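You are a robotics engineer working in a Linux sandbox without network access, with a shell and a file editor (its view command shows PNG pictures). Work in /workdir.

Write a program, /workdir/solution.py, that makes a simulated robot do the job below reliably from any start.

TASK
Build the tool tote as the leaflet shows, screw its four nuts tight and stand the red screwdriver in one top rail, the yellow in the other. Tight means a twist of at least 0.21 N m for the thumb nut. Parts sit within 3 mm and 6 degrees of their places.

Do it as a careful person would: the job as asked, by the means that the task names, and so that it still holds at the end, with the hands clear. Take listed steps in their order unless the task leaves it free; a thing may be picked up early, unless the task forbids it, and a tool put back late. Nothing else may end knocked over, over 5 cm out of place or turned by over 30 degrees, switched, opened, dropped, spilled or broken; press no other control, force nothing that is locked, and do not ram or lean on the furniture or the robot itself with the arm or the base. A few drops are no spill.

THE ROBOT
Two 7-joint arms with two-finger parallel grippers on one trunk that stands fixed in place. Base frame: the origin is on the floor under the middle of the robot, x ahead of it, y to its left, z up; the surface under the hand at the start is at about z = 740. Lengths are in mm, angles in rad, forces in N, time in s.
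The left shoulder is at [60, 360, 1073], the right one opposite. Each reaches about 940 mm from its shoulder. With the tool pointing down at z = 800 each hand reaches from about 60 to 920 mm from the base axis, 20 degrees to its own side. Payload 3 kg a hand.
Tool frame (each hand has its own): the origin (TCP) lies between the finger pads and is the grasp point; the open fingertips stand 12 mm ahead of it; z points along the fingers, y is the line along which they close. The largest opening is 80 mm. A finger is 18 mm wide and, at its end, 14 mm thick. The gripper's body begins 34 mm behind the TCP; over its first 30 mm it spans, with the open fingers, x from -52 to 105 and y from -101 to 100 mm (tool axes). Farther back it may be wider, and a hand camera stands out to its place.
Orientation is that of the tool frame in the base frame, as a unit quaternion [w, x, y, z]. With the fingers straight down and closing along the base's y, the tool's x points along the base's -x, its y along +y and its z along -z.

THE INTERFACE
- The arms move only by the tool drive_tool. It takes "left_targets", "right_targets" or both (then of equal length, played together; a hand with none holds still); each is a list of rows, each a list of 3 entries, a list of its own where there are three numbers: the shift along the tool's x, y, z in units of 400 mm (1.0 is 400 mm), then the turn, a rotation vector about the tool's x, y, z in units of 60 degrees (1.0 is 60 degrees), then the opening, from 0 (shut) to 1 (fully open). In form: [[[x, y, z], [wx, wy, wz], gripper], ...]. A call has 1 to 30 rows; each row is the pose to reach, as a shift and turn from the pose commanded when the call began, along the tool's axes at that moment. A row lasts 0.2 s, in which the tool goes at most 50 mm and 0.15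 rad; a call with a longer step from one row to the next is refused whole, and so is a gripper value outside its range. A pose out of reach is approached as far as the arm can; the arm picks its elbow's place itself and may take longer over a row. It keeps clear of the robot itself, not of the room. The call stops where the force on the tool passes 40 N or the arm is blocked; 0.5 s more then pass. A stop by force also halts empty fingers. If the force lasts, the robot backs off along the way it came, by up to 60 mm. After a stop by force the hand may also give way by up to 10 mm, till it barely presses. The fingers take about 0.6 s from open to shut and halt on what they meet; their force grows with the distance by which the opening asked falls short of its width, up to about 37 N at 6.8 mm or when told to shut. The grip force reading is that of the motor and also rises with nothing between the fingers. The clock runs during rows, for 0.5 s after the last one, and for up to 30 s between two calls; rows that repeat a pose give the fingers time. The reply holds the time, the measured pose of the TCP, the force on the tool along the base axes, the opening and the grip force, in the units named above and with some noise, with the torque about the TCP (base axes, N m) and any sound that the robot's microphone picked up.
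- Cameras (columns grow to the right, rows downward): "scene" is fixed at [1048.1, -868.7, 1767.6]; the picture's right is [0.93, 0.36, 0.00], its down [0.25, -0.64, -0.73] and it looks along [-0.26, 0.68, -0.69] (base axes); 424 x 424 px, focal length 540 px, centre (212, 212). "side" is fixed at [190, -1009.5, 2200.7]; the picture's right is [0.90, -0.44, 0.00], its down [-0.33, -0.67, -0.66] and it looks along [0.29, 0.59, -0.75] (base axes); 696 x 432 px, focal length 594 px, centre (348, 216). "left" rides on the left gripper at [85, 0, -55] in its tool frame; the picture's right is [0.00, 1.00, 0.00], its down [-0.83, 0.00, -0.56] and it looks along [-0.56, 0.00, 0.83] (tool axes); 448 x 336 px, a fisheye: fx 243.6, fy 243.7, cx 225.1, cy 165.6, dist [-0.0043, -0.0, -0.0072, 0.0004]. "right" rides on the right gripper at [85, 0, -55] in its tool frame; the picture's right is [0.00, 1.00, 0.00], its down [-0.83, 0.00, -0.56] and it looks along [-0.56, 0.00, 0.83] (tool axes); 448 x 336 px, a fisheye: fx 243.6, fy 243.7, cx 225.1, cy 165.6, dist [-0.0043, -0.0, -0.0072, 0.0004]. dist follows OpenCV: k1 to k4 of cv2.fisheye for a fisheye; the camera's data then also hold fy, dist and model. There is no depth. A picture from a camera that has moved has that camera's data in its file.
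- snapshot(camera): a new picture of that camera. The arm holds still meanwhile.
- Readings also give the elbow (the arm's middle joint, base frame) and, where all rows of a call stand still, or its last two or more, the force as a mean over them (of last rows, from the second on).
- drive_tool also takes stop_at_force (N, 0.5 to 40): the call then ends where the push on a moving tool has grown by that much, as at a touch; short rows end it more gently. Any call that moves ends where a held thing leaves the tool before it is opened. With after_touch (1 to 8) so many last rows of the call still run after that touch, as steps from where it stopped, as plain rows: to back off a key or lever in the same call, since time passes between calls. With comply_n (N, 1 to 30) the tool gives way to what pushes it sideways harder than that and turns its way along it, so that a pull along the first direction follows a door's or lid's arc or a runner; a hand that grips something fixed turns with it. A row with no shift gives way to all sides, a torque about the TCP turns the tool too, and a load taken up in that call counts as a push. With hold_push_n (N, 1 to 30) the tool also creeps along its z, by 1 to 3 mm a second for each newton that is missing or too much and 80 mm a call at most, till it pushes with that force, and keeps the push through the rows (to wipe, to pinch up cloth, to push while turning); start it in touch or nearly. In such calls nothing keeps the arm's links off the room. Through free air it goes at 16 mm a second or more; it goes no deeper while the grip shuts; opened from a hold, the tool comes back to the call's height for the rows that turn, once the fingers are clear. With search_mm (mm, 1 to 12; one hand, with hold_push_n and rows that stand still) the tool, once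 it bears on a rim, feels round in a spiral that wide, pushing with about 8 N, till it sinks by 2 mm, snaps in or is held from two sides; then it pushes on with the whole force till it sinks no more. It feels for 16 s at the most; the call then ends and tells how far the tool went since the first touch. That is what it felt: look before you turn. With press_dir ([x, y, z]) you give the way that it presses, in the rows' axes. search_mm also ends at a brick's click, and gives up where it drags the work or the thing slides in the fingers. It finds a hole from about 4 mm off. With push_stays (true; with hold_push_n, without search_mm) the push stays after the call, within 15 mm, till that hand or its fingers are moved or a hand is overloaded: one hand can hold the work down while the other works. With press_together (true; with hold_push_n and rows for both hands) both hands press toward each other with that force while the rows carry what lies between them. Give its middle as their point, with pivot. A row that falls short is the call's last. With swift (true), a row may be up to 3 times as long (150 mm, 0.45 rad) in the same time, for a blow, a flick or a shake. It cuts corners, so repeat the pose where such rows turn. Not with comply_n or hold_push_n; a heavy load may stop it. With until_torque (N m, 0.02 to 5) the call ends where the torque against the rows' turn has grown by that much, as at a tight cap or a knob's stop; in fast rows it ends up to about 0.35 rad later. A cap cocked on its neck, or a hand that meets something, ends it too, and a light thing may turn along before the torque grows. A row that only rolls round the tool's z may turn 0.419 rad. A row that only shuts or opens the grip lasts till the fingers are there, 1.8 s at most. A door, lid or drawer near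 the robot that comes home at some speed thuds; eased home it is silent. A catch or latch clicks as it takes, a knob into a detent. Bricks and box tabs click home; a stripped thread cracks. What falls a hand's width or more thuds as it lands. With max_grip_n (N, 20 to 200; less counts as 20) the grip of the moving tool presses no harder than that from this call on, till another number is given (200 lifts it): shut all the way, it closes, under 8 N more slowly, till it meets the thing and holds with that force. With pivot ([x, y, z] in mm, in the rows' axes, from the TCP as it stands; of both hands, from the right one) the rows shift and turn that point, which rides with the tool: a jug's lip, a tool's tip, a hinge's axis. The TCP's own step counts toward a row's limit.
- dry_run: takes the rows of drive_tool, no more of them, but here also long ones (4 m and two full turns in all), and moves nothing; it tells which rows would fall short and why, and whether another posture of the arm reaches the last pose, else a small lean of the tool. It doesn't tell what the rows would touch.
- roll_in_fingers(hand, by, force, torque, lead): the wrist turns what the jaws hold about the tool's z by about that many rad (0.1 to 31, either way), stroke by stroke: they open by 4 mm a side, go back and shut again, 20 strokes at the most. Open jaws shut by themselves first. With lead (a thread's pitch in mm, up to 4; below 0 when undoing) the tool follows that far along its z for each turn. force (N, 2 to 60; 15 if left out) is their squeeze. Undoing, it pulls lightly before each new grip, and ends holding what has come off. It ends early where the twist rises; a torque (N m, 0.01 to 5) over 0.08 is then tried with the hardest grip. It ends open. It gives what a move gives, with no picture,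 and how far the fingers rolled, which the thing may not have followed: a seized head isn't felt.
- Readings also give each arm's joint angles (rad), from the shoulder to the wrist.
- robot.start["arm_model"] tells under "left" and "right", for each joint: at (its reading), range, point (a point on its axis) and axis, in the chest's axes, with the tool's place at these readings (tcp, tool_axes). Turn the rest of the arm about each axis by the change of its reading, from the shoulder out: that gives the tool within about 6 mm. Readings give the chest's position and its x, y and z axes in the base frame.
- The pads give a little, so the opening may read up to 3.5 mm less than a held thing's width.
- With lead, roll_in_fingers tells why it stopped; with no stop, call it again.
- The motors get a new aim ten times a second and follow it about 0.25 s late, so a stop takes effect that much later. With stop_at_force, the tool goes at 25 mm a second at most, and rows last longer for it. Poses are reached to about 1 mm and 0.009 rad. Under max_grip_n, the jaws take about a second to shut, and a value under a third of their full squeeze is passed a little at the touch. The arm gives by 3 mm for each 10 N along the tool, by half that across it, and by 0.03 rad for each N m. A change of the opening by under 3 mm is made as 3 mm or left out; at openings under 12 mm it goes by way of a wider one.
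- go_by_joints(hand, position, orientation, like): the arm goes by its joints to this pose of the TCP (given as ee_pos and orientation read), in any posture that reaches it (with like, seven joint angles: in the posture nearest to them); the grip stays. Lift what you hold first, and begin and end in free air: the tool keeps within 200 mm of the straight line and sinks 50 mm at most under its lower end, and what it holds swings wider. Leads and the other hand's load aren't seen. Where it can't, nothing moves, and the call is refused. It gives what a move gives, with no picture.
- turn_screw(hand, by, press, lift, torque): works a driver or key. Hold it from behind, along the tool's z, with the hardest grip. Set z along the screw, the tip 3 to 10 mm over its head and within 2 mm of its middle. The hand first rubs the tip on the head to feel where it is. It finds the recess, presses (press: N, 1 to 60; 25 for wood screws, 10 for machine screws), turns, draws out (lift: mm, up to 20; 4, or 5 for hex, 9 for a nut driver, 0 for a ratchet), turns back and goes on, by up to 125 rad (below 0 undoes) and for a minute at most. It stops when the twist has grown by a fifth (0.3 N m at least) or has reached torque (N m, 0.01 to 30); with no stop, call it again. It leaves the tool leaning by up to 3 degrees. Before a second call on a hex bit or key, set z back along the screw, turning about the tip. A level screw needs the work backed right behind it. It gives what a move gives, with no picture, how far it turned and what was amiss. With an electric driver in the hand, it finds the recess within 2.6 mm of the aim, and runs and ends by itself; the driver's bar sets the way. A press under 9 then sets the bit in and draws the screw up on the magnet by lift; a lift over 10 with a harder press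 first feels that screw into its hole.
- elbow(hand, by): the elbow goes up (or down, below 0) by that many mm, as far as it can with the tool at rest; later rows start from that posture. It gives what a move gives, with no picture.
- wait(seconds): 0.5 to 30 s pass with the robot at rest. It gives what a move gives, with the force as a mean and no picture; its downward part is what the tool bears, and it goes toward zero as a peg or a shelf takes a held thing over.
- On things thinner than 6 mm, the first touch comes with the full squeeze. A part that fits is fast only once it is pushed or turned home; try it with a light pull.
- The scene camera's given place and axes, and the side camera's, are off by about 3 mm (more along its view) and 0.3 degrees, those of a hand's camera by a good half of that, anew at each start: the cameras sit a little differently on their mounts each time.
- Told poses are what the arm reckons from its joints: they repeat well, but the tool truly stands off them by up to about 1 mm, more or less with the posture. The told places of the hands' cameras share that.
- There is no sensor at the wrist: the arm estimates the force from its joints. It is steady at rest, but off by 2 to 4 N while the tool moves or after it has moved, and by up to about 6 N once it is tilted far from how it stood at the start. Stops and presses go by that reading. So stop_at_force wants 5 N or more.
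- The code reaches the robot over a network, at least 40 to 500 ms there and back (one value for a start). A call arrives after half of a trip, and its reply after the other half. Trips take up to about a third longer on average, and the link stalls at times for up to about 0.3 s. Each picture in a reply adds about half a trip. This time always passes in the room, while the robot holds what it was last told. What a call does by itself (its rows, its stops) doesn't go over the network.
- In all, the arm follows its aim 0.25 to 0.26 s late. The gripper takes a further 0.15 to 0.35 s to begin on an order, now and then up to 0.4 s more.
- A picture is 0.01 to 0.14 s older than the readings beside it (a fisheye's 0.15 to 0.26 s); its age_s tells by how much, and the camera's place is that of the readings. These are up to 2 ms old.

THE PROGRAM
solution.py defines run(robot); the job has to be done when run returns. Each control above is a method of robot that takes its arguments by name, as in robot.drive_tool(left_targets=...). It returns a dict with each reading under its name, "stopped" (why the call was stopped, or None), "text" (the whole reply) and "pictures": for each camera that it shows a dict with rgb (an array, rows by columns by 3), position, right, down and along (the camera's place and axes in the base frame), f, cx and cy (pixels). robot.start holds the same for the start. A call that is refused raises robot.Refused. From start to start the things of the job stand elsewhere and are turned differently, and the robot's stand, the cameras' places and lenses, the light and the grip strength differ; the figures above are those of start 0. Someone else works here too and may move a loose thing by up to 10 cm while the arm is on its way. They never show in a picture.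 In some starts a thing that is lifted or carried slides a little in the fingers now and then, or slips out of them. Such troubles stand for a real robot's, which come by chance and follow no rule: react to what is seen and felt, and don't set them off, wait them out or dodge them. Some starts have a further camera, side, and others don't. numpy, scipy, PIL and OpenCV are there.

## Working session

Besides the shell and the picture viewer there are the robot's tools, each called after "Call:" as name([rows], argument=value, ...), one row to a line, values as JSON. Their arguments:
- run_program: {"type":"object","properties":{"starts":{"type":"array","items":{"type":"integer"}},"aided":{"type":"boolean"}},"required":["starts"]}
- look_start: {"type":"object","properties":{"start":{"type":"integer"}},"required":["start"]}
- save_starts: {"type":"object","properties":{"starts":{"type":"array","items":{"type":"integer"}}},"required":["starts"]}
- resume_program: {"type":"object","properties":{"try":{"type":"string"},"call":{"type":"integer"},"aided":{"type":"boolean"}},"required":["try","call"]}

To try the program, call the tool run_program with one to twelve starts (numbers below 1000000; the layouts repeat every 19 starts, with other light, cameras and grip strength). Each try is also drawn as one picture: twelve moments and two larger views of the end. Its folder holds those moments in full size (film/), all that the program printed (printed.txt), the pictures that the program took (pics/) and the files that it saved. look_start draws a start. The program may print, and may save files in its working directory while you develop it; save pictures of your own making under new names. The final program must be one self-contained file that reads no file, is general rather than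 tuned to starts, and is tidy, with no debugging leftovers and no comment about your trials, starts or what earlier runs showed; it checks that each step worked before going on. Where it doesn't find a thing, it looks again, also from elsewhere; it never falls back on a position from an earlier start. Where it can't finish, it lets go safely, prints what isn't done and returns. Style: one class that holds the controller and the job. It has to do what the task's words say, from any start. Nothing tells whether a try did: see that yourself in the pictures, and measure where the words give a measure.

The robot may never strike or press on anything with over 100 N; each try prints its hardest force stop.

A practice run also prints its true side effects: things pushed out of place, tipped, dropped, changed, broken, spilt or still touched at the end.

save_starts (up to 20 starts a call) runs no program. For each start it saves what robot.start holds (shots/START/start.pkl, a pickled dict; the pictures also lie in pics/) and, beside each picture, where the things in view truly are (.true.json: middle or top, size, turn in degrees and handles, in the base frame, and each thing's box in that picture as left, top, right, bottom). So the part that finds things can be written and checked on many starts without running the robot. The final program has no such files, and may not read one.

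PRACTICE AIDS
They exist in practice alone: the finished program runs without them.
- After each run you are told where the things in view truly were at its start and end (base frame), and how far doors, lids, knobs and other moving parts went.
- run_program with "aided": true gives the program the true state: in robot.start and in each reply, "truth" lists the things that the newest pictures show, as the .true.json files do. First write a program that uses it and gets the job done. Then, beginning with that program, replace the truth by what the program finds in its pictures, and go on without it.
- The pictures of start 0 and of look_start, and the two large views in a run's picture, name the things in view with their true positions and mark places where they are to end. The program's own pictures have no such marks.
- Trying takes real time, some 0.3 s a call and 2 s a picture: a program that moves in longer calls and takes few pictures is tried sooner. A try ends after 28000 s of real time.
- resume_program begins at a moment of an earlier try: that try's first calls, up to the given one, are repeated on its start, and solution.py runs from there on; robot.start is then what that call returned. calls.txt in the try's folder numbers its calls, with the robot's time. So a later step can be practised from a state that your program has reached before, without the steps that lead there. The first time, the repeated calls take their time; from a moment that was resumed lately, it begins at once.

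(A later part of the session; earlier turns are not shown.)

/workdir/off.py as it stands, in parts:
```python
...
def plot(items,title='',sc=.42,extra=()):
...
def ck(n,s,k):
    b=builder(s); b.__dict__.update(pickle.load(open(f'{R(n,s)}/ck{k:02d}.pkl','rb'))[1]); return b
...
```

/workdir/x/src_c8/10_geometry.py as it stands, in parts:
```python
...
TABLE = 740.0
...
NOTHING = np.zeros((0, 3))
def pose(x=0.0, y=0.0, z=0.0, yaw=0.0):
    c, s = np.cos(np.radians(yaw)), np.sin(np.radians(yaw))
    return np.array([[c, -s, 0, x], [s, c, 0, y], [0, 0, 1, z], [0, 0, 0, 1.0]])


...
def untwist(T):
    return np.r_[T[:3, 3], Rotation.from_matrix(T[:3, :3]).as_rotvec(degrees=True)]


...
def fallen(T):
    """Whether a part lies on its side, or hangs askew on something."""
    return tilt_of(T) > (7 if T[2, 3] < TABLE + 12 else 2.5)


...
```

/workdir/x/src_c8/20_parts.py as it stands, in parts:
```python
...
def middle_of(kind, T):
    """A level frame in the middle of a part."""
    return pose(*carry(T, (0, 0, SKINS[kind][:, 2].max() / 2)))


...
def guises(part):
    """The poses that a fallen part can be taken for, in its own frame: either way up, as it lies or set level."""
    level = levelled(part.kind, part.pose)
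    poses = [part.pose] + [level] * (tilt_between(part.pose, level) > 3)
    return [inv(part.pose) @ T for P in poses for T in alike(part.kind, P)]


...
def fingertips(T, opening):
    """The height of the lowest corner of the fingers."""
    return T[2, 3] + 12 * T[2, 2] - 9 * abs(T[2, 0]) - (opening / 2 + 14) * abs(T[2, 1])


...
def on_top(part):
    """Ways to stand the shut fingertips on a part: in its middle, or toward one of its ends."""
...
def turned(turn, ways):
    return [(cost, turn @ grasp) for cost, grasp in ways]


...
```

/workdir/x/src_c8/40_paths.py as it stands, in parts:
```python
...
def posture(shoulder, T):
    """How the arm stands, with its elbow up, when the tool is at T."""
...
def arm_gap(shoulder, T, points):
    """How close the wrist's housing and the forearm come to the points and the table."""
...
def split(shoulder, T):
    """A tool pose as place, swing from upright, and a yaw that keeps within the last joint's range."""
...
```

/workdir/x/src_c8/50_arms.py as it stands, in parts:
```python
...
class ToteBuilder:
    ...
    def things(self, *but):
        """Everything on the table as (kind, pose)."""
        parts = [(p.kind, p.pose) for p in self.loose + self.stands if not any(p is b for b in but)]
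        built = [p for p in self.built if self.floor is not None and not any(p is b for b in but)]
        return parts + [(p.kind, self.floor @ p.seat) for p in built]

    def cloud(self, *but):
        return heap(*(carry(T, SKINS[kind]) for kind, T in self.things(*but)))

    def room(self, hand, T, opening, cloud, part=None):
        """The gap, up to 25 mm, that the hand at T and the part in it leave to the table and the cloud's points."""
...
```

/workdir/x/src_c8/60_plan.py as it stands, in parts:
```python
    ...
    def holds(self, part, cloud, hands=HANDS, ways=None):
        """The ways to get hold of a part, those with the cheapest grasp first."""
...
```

```bash
cd /workdir; cat resc.py dry.py; cat src/40_paths.py; cat > t.py <<'E'
from off import *
b=ck(22,60,8)
p=[p for p in b.loose if fallen(p.pose)][0]
print(untwist(p.pose), middle_of('post',p.pose)[:3,3])
ways=GRASPS['post']+SIDE_GRASPS['post']
for turn in guises(p):
    for name,w in (('side',turned(turn,SIDE_GRASPS['post'])),('top',turned(turn,GRASPS['post']))):
        print(name,len(list(b.holds(p,b.cloud(p),ways=w))),len(list(b.holds(p,NOTHING,ways=w))))
print('on_top',len(list(b.holds(p,b.cloud(p),ways=on_top(p)))),len(list(b.holds(p,NOTHING,ways=on_top(p)))))
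cv2.imwrite('v/a.png',plot(b.things(),sc=.8))
E
python t.py
```

```text
from dry import *
def go(b,title,n=6):
    b.notes=set(); b.rows=b.calls=0; b.story=[]; first=b.things(); t=time.time()
    try:
        for i in range(n):
            if not b.step() or not (any(fallen(p.pose) for p in b.loose) or any(b.held.values())): break
    except Trouble as e: b.story.append('TROUBLE '+str(e))
    except Exception: b.story.append(traceback.format_exc()[-700:])
    print(title,' '.join(b.story),*list(b.notes)[:2],'LEFT' if any(fallen(p.pose) for p in b.loose) else '',f'[cpu {time.time()-t:.0f}]',flush=True)
    return plot(first,title)
if __name__=='__main__':
    ims=[]
    for s in (39,41,54):
        b=Dry(Fake(start(s%19))); b.floor,b.loose,b.stands,b.built=pickle.load(open(f'x/f{s}.pkl','rb')); b.sited=s==41 and False
        print([(p.kind,untwist(p.pose).round(),round(tilt_of(p.pose))) for p in b.loose if fallen(p.pose)],len(b.built))
        ims.append(go(b,str(s)))
    mont(ims,2)
# kinematic dry run of the planning on the offline worlds
from off import *
import off, traceback
off.log=lambda *a:None
class Dry(ToteBuilder):
    def tcp(s,h): return s.aim[h] if hasattr(s,'aim') else ToteBuilder.tcp(s,h)
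    def drive(s,h,path,**o):
        for T in path:
            st,tu,*_=posture(s.shoulder[h],T)
            if st<0 or abs(tu)>161: s.notes.add(f'REACH {h} {st:.0f} {tu:.0f} {s.story[-1:]} {traceback.extract_stack()[-3].name} {traceback.extract_stack()[-4].name}')
        s.busy=h; s.rows+=len(path); s.calls+=1; s.aim[h]=path[-1]; return False
    def raise_elbow(s,h): pass
    def over(s,h,g): return 0
    def tighten(s,h,nut,first,swing): s.story.append(f'[{swing:.0f}]'); s.let_go(h); nut.fast=True; nut.seat[2,3]=RAIL_TOP
    def find_in_seat(s,v,kind,seat,hands=()): s.built.append(SimpleNamespace(kind=kind,seat=seat,fast=True)); return True
    def width(s,h): return s.w
    def take_hold(s,h,p,g): s.w=span(p.kind,g); ToteBuilder.take_hold(s,h,p,g)
    def look(s,h): return SimpleNamespace(by=h,hand=0,tool=0)
    def sight(s,*a): return True
    sight_held=sight
    def tote_in(s,*a): return s.floor
    def side_views(s,*a): return []
    def hand_at(s,h): return 0
    def settle(s,h,T,*a): s.aim[h]=T
    def hand_over(s,h,pl): s.story.append('HANDOVER'); ToteBuilder.hand_over(s,h,pl)
    def lookout(s,h):
        T=ToteBuilder.lookout(s,h); s.story.append('NOLOOK' if T is None else '<%.0f>'%np.degrees(np.arcsin(abs(T[:2,1]@s.aim[OTHER[h]][:2,1])))); return T
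    def pick(s,m):
        lean=np.degrees(np.arccos(-m.grasp[2,2])); s.story.append(f"{m.part.kind[:2]}{m.hand[0].upper()}{'>' if getattr(m,'place',pose())[2,3]<741 else ''}"+(f'/{lean:.0f}' if lean>1 else '')+(f'${m.cost:.0f}' if getattr(m,'cost',0)>4 else ''))
        ToteBuilder.pick(s,m)
    def slide(s,p,g):
        a=p.pose.copy(); m=s.slide0(p,g); s.story.append(f"slide-{p.kind[:2]}{s.busy[0].upper() if m else 0}{apart(a,p.pose):.0f}"); return m
    def slide0(s,p,g):
        try: return ToteBuilder.slide(s,p,g)
        except Trouble:
            T=levelled(p.kind,p.pose); p.pose=raised(T,TABLE-carry(T,SKINS[p.kind])[:,2].min()); return True
    def unused(s,p,*a):
        m=ToteBuilder.plan_slide(s,p,*a); s.story.append(f"slide-{p.kind[:2]}"+(f"{m.hand[0].upper()}{apart(m.place,p.pose):.0f}/{np.degrees(np.arccos(-m.grasp[2,2])):.0f}" if m else 'X')); return m
    def pull_block(s,m,k): s.story.append(f'PULL{m.shift[:2,3]@s.block_load()[0].pose[:2,0]:.0f}'); return ToteBuilder.pull_block(s,m,k)
    def look_at_tote(s,h):
        ToteBuilder.look_at_tote(s,h); s.story.append(f'DRAG({s.floor[0,3]:.0f},{s.floor[1,3]:.0f},{yaw_of(s.floor):.0f}|{s.site_cost(s.floor):.0f})'); s.mid=s.things()
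off.fit=lambda sh,T,*a,**k:(T,1,0)
def dry(n,w=None):
    b=Dry(Fake(start(n%19))); b.floor,b.loose,b.stands=w or pickle.load(open(f'x/w{n}.pkl','rb')); b.right_edge=min(b.right_edge,b.cloud()[:,1].min()); b.notes=set(); b.rows=b.calls=0; b.story=[]; b.mid=first=b.things(); t=time.time()
    try:
        for i in range(50):
            if not b.step() or time.time()-t>70: break
    except Trouble as e: b.story.append('TROUBLE '+str(e)); b.mid=b.things()
    except Exception: b.story.append(traceback.format_exc()[-600:])
    import re; st=re.sub(r'shL <\d+> shL <\d+> loL <\d+> loL <\d+> diL <\d+> diL <\d+> haL <\d+>','..',' '.join(b.story))
    print(n,st,*list(b.notes)[:2],f'[{b.rows*.2+b.calls:.0f}s cpu {time.time()-t:.0f}]',flush=True)
    return plot(b.mid,str(n),extra=[i for i in first if i[0] in('floor','post','nut','rail')])
if __name__=='__main__':
    for n in map(int,sys.argv[1:]): cv2.imwrite(f'v/d{n}.png',dry(n))
# ---------------------------------------------------------------- reach and paths

UPPER_ARM, FOREARM, WRIST_OFFSET, WRIST_TO_TCP = 326.6, 392.8, 88.0, 207.0
WRIST_MIDDLE, WRIST_SWING = 45.0, 164.0     # the last joint's range; its middle is turned toward the other arm


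# stretch: the mm that the arm could still go out; turn: the last joint's angle from its middle;
# bend: how far the tool is bent down from the forearm
Posture = namedtuple("Posture", "stretch turn bend wrist outward elbow")


def posture(shoulder, T):
    """How the arm stands, with its elbow up, when the tool is at T."""
    zx, zy, zz = T[:3, 2].tolist()
    flange = x, y, z = (T[:3, 3] - WRIST_TO_TCP * T[:3, 2] - shoulder).tolist()
    pitch, least = 0.0, math.asin(max(zz, -1.0)) + 0.2
    for _ in range(3):
        flat = math.cos(pitch) / math.hypot(x, y)
        along = flat * (x * zx + y * zy) + math.sin(pitch) * zz
        outward = flat * x - along * zx, flat * y - along * zy, math.sin(pitch) - along * zz
        scale = WRIST_OFFSET / math.hypot(*outward)
        x, y, z = (f - scale * o for f, o in zip(flange, outward))
        span = math.hypot(x, y, z)
        dip = math.acos(min(1.0, (FOREARM ** 2 + span ** 2 - UPPER_ARM ** 2) / (2 * FOREARM * span)))
        slope = math.asin(z / span) - dip
        pitch = max(min(slope - 0.21, 0.0), least)
    outward, flat = np.array(outward) * scale / WRIST_OFFSET, math.cos(slope) / math.hypot(x, y)
    last = math.degrees(math.atan2(outward @ T[:3, 1], -outward @ T[:3, 0]))
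    bend = math.degrees(slope - 0.21 - math.atan2(min(zz, -1e-9), (x * zx + y * zy) / math.hypot(x, y)))
    wrist = shoulder + (x, y, z)
    return Posture(UPPER_ARM + FOREARM - span, wrap(last - math.copysign(WRIST_MIDDLE, shoulder[1])),
                   bend, wrist, outward, wrist - FOREARM * np.array([flat * x, flat * y, math.sin(slope)]))


def arm_gap(shoulder, T, points):
    """How close the wrist's housing and the forearm come to the points and the table."""
    arm = posture(shoulder, T)
    axis = np.cross(arm.outward, T[:3, 2])
    points = above(points, arm.wrist[2] - 125) - arm.wrist
    along = points @ axis
    around = np.sqrt(np.maximum((points ** 2).sum(1) - along ** 2, 0))
    gaps = [np.hypot(np.maximum(np.abs(along - 40) - 100, 0), np.maximum(around - 56, 0)).min(initial=99),
            arm.wrist[2] - 56 + min(140 * axis[2], -60 * axis[2]) - TABLE]
    for start in (20 * axis, 90 * axis):
        run = arm.elbow - arm.wrist - start
        share = np.clip((points - start) @ run / (run @ run), 0, 1)
        gaps.append(np.linalg.norm(points - start - share[:, None] * run, axis=1).min(initial=150) - 52)
    return min(gaps) - 4


def heap(*clouds):
    """Point clouds as one, the lowest points first."""
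    points = np.concatenate([NOTHING, *clouds])
    return points[np.argsort(points[:, 2])]


def above(points, z):
    return points[np.searchsorted(points[:, 2], z):]


def split(shoulder, T):
    """A tool pose as place, swing from upright, and a yaw that keeps within the last joint's range."""
    axis = np.cross(-UP, T[:3, 2])
    swing = unit(axis) * np.degrees(np.arctan2(np.linalg.norm(axis), -T[2, 2]))
    arm = T[:3, 3] - WRIST_TO_TCP * T[:3, 2] - shoulder
    about = np.degrees(np.arctan2(arm[1], arm[0])) - np.sign(shoulder[1]) * WRIST_MIDDLE - posture(shoulder, T).turn
    return np.r_[T[:3, 3], swing, about + wrap(heading(twist([0, 0, 0, *-swing]) @ T) - about)]


def nearest_on(path, T):
    """The pose on a path that lies nearest to T."""
    poses = [A @ twist(share * untwist(inv(A) @ B)) for A, B in zip(path, path[1:]) for share in np.linspace(0, 1, 21)]
    return min(poses, key=lambda P: np.linalg.norm(untwist(inv(P) @ T)))


def rolled(T, angle, step):
    """Poses that only roll the tool about the fingers' axis."""
    return [T @ pose(yaw=a) for a in np.linspace(0, angle, int(abs(angle) / step) + 2)[1:]]


def between(shoulder, A, B, step=40.0, turn=7.5):
    """Tool poses from A to B, evenly spaced."""
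    a, b = split(shoulder, A), split(shoulder, B)
    change = b - a
    n = int(max(np.linalg.norm(change[:3]) / step, (np.linalg.norm(change[3:6]) + abs(change[6])) / turn)) + 1
    return [twist(x[:6]) @ tool((0, 0, 0), x[6]) for x in np.linspace(a, b, n + 1)[1:]]


[879.37 -80.   755.   -23.09  87.83  23.09] [911.59 -61.81 755.  ]
side 0 0
top 0 0
side 0 0
top 0 0
on_top 0 0
```

View /workdir/v/a.png

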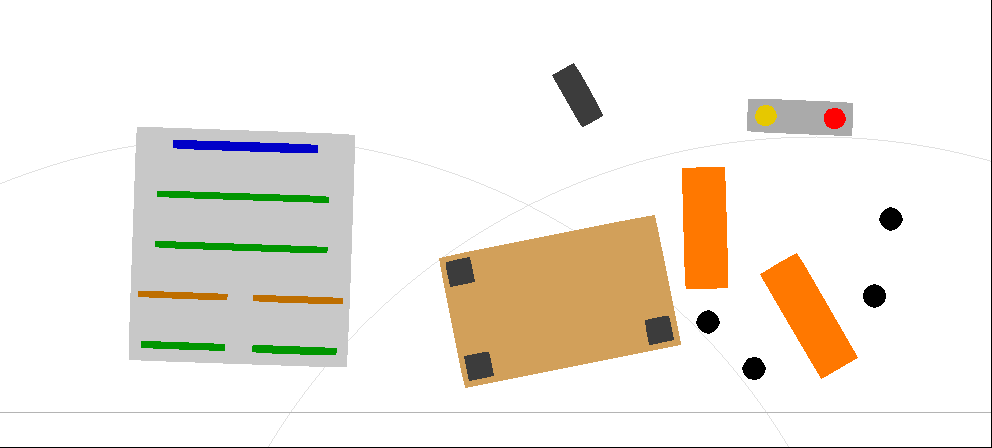

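```bash
cd /workdir; cat > t.py <<'E'
from off import *
b=ck(22,60,8)
p=[p for p in b.loose if fallen(p.pose)][0]
for turn in guises(p):
  for c,g in turned(turn,GRASPS['post']+SIDE_GRASPS['post']):
    T=p.pose@g
    if T[2,2]<-.5 and abs(T[2,1])<.2 and T[0,2]>0.3:
        a=posture(b.shoulder['right'],T)
        print(T[:3,3].round(),'lean',round(np.degrees(np.arccos(-T[2,2]))),'camup',round(T[2,0],1),'str %.0f turn %.0f bend %.0f'%a[:3],'tips %.1f'%(fingertips(T,52)-TABLE),'room %.1f'%b.room('right',T,52,NOTHING), 'arm %.0f'%arm_gap(b.shoulder['right'],T,NOTHING))
E
python t.py; cat src/10_geometry.py | sed -n 1,120p
```

```text
[897. -70. 757.] lean 30 camup -0.5 str -11 turn 28 bend 34 tips 2.3 room -0.7 arm 86
[897. -70. 757.] lean 30 camup 0.5 str -11 turn -152 bend 34 tips 2.3 room 7.3 arm 86
[908. -64. 757.] lean 30 camup -0.5 str -22 turn 28 bend 34 tips 2.3 room -0.7 arm 86
[908. -64. 757.] lean 30 camup 0.5 str -22 turn -152 bend 34 tips 2.3 room -3.2 arm 86
[887. -76. 757.] lean 30 camup -0.5 str 0 turn 27 bend 32 tips 2.3 room -0.7 arm 85
[887. -76. 757.] lean 30 camup 0.5 str 0 turn -153 bend 32 tips 2.3 room 17.7 arm 85
[886. -76. 755.] lean 55 camup 0.8 str 13 turn -170 bend -8 tips 0.7 room -13.5 arm -13
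[886. -76. 755.] lean 50 camup 0.8 str 14 turn -169 bend -2 tips 0.4 room 4.1 arm 6
[886. -76. 755.] lean 55 camup -0.8 str 13 turn 10 bend -8 tips 0.7 room -51.5 arm -13
[886. -76. 755.] lean 45 camup 0.7 str 13 turn -168 bend 5 tips 0.2 room 10.1 arm 26
[886. -76. 755.] lean 50 camup -0.8 str 14 turn 11 bend -2 tips 0.4 room -42.5 arm 6
[886. -76. 755.] lean 40 camup 0.6 str 11 turn -163 bend 12 tips 0.0 room 16.0 arm 46
[886. -76. 755.] lean 35 camup 0.6 str 7 turn -158 bend 20 tips 0.0 room 22.0 arm 65
[886. -76. 755.] lean 45 camup -0.7 str 13 turn 12 bend 5 tips 0.2 room -33.1 arm 26
[886. -76. 755.] lean 40 camup -0.6 str 11 turn 17 bend 12 tips 0.0 room -23.3 arm 46
[886. -76. 755.] lean 35 camup -0.6 str 7 turn 22 bend 20 tips 0.0 room -13.2 arm 65
[924. -55. 757.] lean 30 camup 0.5 str -40 turn -151 bend 35 tips 2.3 room -18.8 arm 86
[924. -55. 757.] lean 30 camup -0.5 str -40 turn 29 bend 35 tips 2.3 room -14.4 arm 86
[913. -61. 757.] lean 30 camup 0.5 str -28 turn -152 bend 35 tips 2.3 room -8.4 arm 86
[913. -61. 757.] lean 30 camup -0.5 str -28 turn 28 bend 35 tips 2.3 room -4.0 arm 86
[934. -49. 757.] lean 30 camup 0.5 str -51 turn -151 bend 35 tips 2.3 room -29.3 arm 86
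[934. -49. 757.] lean 30 camup -0.5 str -51 turn 29 bend 35 tips 2.3 room -24.9 arm 86
"""Build the tool tote of the leaflet with two arms and their hand cameras.

Lengths are in mm and angles in degrees unless named otherwise. A pose is a 4 x 4 matrix.
Parts are found in plan views made from the hand cameras' pictures; their exact poses come from
fitting the edges of small solid models to the pictures.
"""
import itertools
import math
from collections import namedtuple
from types import SimpleNamespace

import cv2
import numpy as np
from numpy.linalg import inv
from scipy.optimize import least_squares
from scipy.spatial import cKDTree
from scipy.spatial.transform import Rotation

# ---------------------------------------------------------------- poses

TABLE = 740.0
UP = np.array([0.0, 0.0, 1.0])
NOTHING = np.zeros((0, 3))


def pose(x=0.0, y=0.0, z=0.0, yaw=0.0):
    c, s = np.cos(np.radians(yaw)), np.sin(np.radians(yaw))
    return np.array([[c, -s, 0, x], [s, c, 0, y], [0, 0, 1, z], [0, 0, 0, 1.0]])


def twist(x):
    """The pose for a shift and a rotation vector, six numbers in all."""
    T = np.eye(4)
    T[:3, :3] = cv2.Rodrigues(np.radians(np.asarray(x[3:6], float)))[0]
    T[:3, 3] = x[:3]
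    return T


def untwist(T):
    return np.r_[T[:3, 3], Rotation.from_matrix(T[:3, :3]).as_rotvec(degrees=True)]


def carry(T, points):
    return np.asarray(points, float) @ T[:3, :3].T + T[:3, 3]


def raised(T, dz):
    return pose(z=dz) @ T


def yaw_of(T):
    return np.degrees(np.arctan2(T[1, 0], T[0, 0]))


def tilt_of(T):
    return np.degrees(np.arccos(np.clip(T[2, 2], -1, 1)))


def tilt_between(A, B):
    return float(tilt_of(A @ inv(B)))


def wrap(angle, period=360.0):
    return (angle + period / 2) % period - period / 2


def apart(A, B):
    return float(np.hypot(*(A[:2, 3] - B[:2, 3])))


def apart3(A, B):
    return float(np.linalg.norm(A[:3, 3] - B[:3, 3]))


def upright(T):
    return pose(*T[:3, 3], yaw_of(T))


def fallen(T):
    """Whether a part lies on its side, or hangs askew on something."""
    return tilt_of(T) > (7 if T[2, 3] < TABLE + 12 else 2.5)


def stance(T):
    """A part's pose without the slight lean that it has in a slot or that a picture gives it."""
    return T if fallen(T) else upright(T)


def unit(v):
    return v / (np.linalg.norm(v, axis=-1, keepdims=True) + 1e-12)


def heading(T):
    """The yaw of a tool that points down."""
    return yaw_of(T @ inv(tool((0, 0, 0))))


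def tool(point, yaw=0.0, lean=0.0, roll=0.0):
    """A tool pose. At yaw 0 the camera is on the robot's side; lean points the fingers away from it."""
    return pose(*point, yaw) @ twist([0, 0, 0, roll, 0, 0]) @ twist([0, 0, 0, 0, 180 - lean, 0])


# ---------------------------------------------------------------- solid models

# edges: short straight pieces (n, 2, 3); boxes: corners (n, 2, 3); rounds: upright cones (x, y, z0, z1, r0, r1)
Shape = namedtuple("Shape", "edges boxes rounds")


def box(x0, x1, y0, y1, z0, z1):
    return [[x0, y0, z0], [x1, y1, z1]]


def line(a, b, step):
    a, b = np.array(a, float), np.array(b, float)
    cuts = np.linspace(a, b, max(1, int(round(np.linalg.norm(b - a) / step))) + 1)
    return [[p, q] for p, q in zip(cuts, cuts[1:])]


def outline(corners, z, step):
    return [e for a, b in zip(corners, corners[1:] + corners[:1]) for e in line([*a, z], [*b, z], step)]
```

```bash
cd /workdir; cat > t.py <<'E'
import glob,re
for f in sorted(glob.glob('runs/0[12][0-9]_start*/log.txt')):
    L=[l for l in open(f) if re.match(r'  #\d+ t=',l) or l.startswith('TROUBLE')]
    for i,l in enumerate(L):
        if l.startswith('TROUBLE') and ('slipped' in l or 'moved in the fingers' in l):
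            t=float(re.search(r't=([\d.]+)',L[i-1]).group(1)); p=re.search(r'p=(\[.*?\])',L[i-1]).group(1)
            j=i-2
            while j>0 and (L[j].startswith('TROUBLE') or float(re.search(r' g=([\d.]+)',L[j]).group(1))>5 or L[j].split()[3]!=L[i-1].split()[3]): j-=1
            t0=float(re.search(r't=([\d.]+)',L[j+1]).group(1)) if not L[j+1].startswith('TROUBLE') else 0; p0=re.search(r'p=(\[.*?\])',L[j]).group(1)
            print(f[5:17],l[8:26],'dt %.1f'%(t-t0),p0,p,l.split('>')[-4:-2])
E
python t.py | cut -c1-170
```

```text
020_start39/ a corner post slip dt 4.8 [605.1, -74.3, 805.8] [669.0, 169.0, 943.8] ['bring_over', 'travel']
020_start41/ a top rail slipped dt 3.8 [651.9, -152.1, 755.0] [627.9, -233.1, 850.4] ['set_down', 'travel']
020_start48/ a corner post slip dt 2.8 [734.9, -241.5, 805.2] [735.7, -237.6, 899.5] ['bring_over', 'travel']
020_start48/ a top rail slipped dt 1.6 [600.4, -82.0, 755.0] [600.2, -81.3, 777.0] ['pick', 'move']
020_start54/ a corner post slip dt 3.2 [578.8, -216.6, 805.8] [578.5, -177.7, 923.9] ['bring_over', 'travel']
021_start45/ a thumb nut slippe dt 0.0 [565.9, -485.1, 777.4] [565.7, -484.8, 783.9] ['bring_over', 'travel']
021_start45/ a thumb nut slippe dt 3.3 [780.3, -133.3, 754.9] [721.7, -41.6, 882.6] ['bring_over', 'travel']
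021_start47/ a long board slipp dt 6.1 [758.4, 349.1, 807.2] [649.8, 197.0, 974.9] ['bring_over', 'travel']
021_start52/ a long board slipp dt 3.4 [746.1, 342.3, 807.7] [734.7, 268.2, 937.0] ['bring_over', 'travel']
021_start54/ a corner post slip dt 2.9 [617.8, -136.6, 805.7] [617.3, -129.9, 903.2] ['bring_over', 'travel']
022_start39/ a corner post slip dt 2.6 [587.3, -262.6, 806.5] [587.2, -263.0, 898.3] ['bring_over', 'travel']
022_start47/ a corner post slip dt 1.7 [670.1, 13.2, 806.1] [670.1, 13.3, 828.2] ['pick', 'move']
022_start47/ a thumb nut slippe dt 4.7 [827.3, 12.6, 758.1] [727.5, -67.2, 912.8] ['set_down', 'travel']
022_start58/ a thumb nut slippe dt 8.9 [876.8, -72.9, 759.0] [811.8, -164.6, 854.4] ['set_down', 'travel']
022_start58/ a handle board sli dt 3.7 [849.8, 357.6, 886.3] [762.8, 186.2, 1015.6] ['bring_over', 'travel']
022_start60/ a corner post slip dt 3.0 [885.3, -85.1, 805.5] [867.5, -145.4, 899.4] ['set_down', 'travel']
022_start60/ a corner post slip dt 2.7 [882.0, -105.2, 805.9] [866.1, -108.6, 905.9] ['bring_over', 'travel']
```

```bash
cd /workdir; sed -n 120,200p src/10_geometry.py; cat ed.py; python off.py 22 58 1.5 3 141 143 145 147 148 149; grep -A40 "#483 t=" runs/022_start58/log.txt | grep pic | tr -d '\n'
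```

```text
    return [e for a, b in zip(corners, corners[1:] + corners[:1]) for e in line([*a, z], [*b, z], step)]


def circle(x, y, z, r, n):
    a = np.linspace(0, 2 * np.pi, n + 1)
    r = r * (1 + 1 / np.cos(np.pi / n)) / 2
    ring = np.c_[x + r * np.cos(a), y + r * np.sin(a), np.full(n + 1, z)]
    return [[p, q] for p, q in zip(ring, ring[1:])]


def solid(boxes=(), step=None, edges=(), rounds=()):
    """A shape made of boxes and cones; with step, the boxes' true edges are added to the given ones."""
    boxes = np.array(boxes, float).reshape(-1, 2, 3)
    edges = list(edges)
    for axis in range(3 if step else 0):
        u, v = [a for a in range(3) if a != axis]
        stops = np.unique(boxes[:, :, axis])
        probes = np.zeros((4, 3))
        probes[:, [u, v]] = 0.05 * np.array([[1, 1], [1, -1], [-1, 1], [-1, -1]])
        for a, b, (lo, hi) in itertools.product(np.unique(boxes[:, :, u]), np.unique(boxes[:, :, v]),
                                                zip(stops, stops[1:])):
            ends = np.zeros((2, 3))
            ends[:, u], ends[:, v], ends[:, axis] = a, b, (lo, hi)
            near = (ends.mean(0) + probes)[:, None]
            if ((near > boxes[:, 0]) & (near < boxes[:, 1])).all(2).any(1).sum() % 2:
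                edges += line(*ends, step)
    return Shape(np.array(edges, float).reshape(-1, 2, 3), boxes, np.array(rounds, float).reshape(-1, 6))


def merged(placed):
    """One shape from (shape, pose) pairs whose poses are turned by quarter turns only."""
    rounds = [np.r_[carry(T, [*r[:2], 0])[:2], r[2:4] + T[2, 3], r[4:]] for s, T in placed for r in s.rounds]
    return Shape(np.concatenate([carry(T, s.edges) for s, T in placed]),
                 np.concatenate([np.sort(carry(T, s.boxes), 1) for s, T in placed]),
                 np.array(rounds).reshape(-1, 6))


def distance(shape, points):
    """How far each point is from the shape; 0 inside it."""
    p = points[:, None]
    gap = np.maximum(np.maximum(shape.boxes[:, 0] - p, p - shape.boxes[:, 1]), 0)
    best = np.sqrt((gap ** 2).sum(2)).min(1, initial=1e6)
    for x, y, z0, z1, *radii in shape.rounds:
        side = np.maximum(np.hypot(points[:, 0] - x, points[:, 1] - y) - max(radii), 0)
        best = np.minimum(best, np.hypot(side, np.maximum(np.maximum(z0 - points[:, 2], points[:, 2] - z1), 0)))
    return best


def screened(shape, eye, points, grow):
    """Which points the shape, grown by a margin, hides from the eye."""
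    ray = points - eye
    ray = np.where(np.abs(ray) < 1e-6, 1e-6, ray)
    a = (shape.boxes[:, 0] - grow - eye) / ray[:, None]
    b = (shape.boxes[:, 1] + grow - eye) / ray[:, None]
    enter, leave = np.minimum(a, b).max(2), np.maximum(a, b).min(2)
    hit = ((enter < leave) & (enter < 1) & (leave > 0)).any(1)
    flat = (ray[:, :2] ** 2).sum(1)
    for x, y, z0, z1, *radii in shape.rounds:
        off = eye[:2] - (x, y)
        mid = -(ray[:, :2] @ off) / flat
        room = mid ** 2 - (off @ off - (min(radii) + grow) ** 2) / flat
        half = np.sqrt(np.maximum(room, 0))
        a, b = (z0 - grow - eye[2]) / ray[:, 2], (z1 + grow - eye[2]) / ray[:, 2]
        enter, leave = np.maximum(mid - half, np.minimum(a, b)), np.minimum(mid + half, np.maximum(a, b))
        hit |= (room > 0) & (enter < leave) & (enter < 1) & (leave > 0)
    return hit


def skin(shape, step):
    """Points all over the shape's surface."""
    points = []
    for lo, hi in shape.boxes:
        axes = [np.linspace(a, b, int(np.ceil((b - a) / step)) + 1) for a, b in zip(lo, hi)]
        grid = np.stack(np.meshgrid(*axes), -1).reshape(-1, 3)
        points.append(grid[((grid == lo) | (grid == hi)).any(1)])
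    for x, y, z0, z1, r0, r1 in shape.rounds:
        for z, r in np.linspace((z0, r0), (z1, r1), int(np.ceil((z1 - z0) / step)) + 1):
            points.append(np.array(circle(x, y, z, r, max(6, int(6.3 * r / step))))[:, 0])
    return np.concatenate(points)


import glob
def P(p): return glob.glob('/workdir/src/'+p+'*')[0]
def sub(p,a,b,n=1):
    p=P(p); s=open(p).read(); assert a in s,(p,a); open(p,'w').write(s.replace(a,b) if n==0 else s.replace(a,b,n))
def cut(p,a,b,new):
    p=P(p); s=open(p).read(); i=s.index(a); j=s.index(b,i+1) if b else len(s); open(p,'w').write(s[:i]+new+s[j:])
  #487 pic 142 left  #489 pic 143 left  #491 pic 144 left  #493 pic 145 left  #495 pic 146 left  #497 pic 147 left  #499 pic 148 left  #501 pic 149 left  #504 pic 150 right  #506 pic 151 right  #508 pic 152 right  #510 pic 153 right  #512 pic 154 right  #514 pic 155 right  #516 pic 156 right  #518 pic 157 right
```

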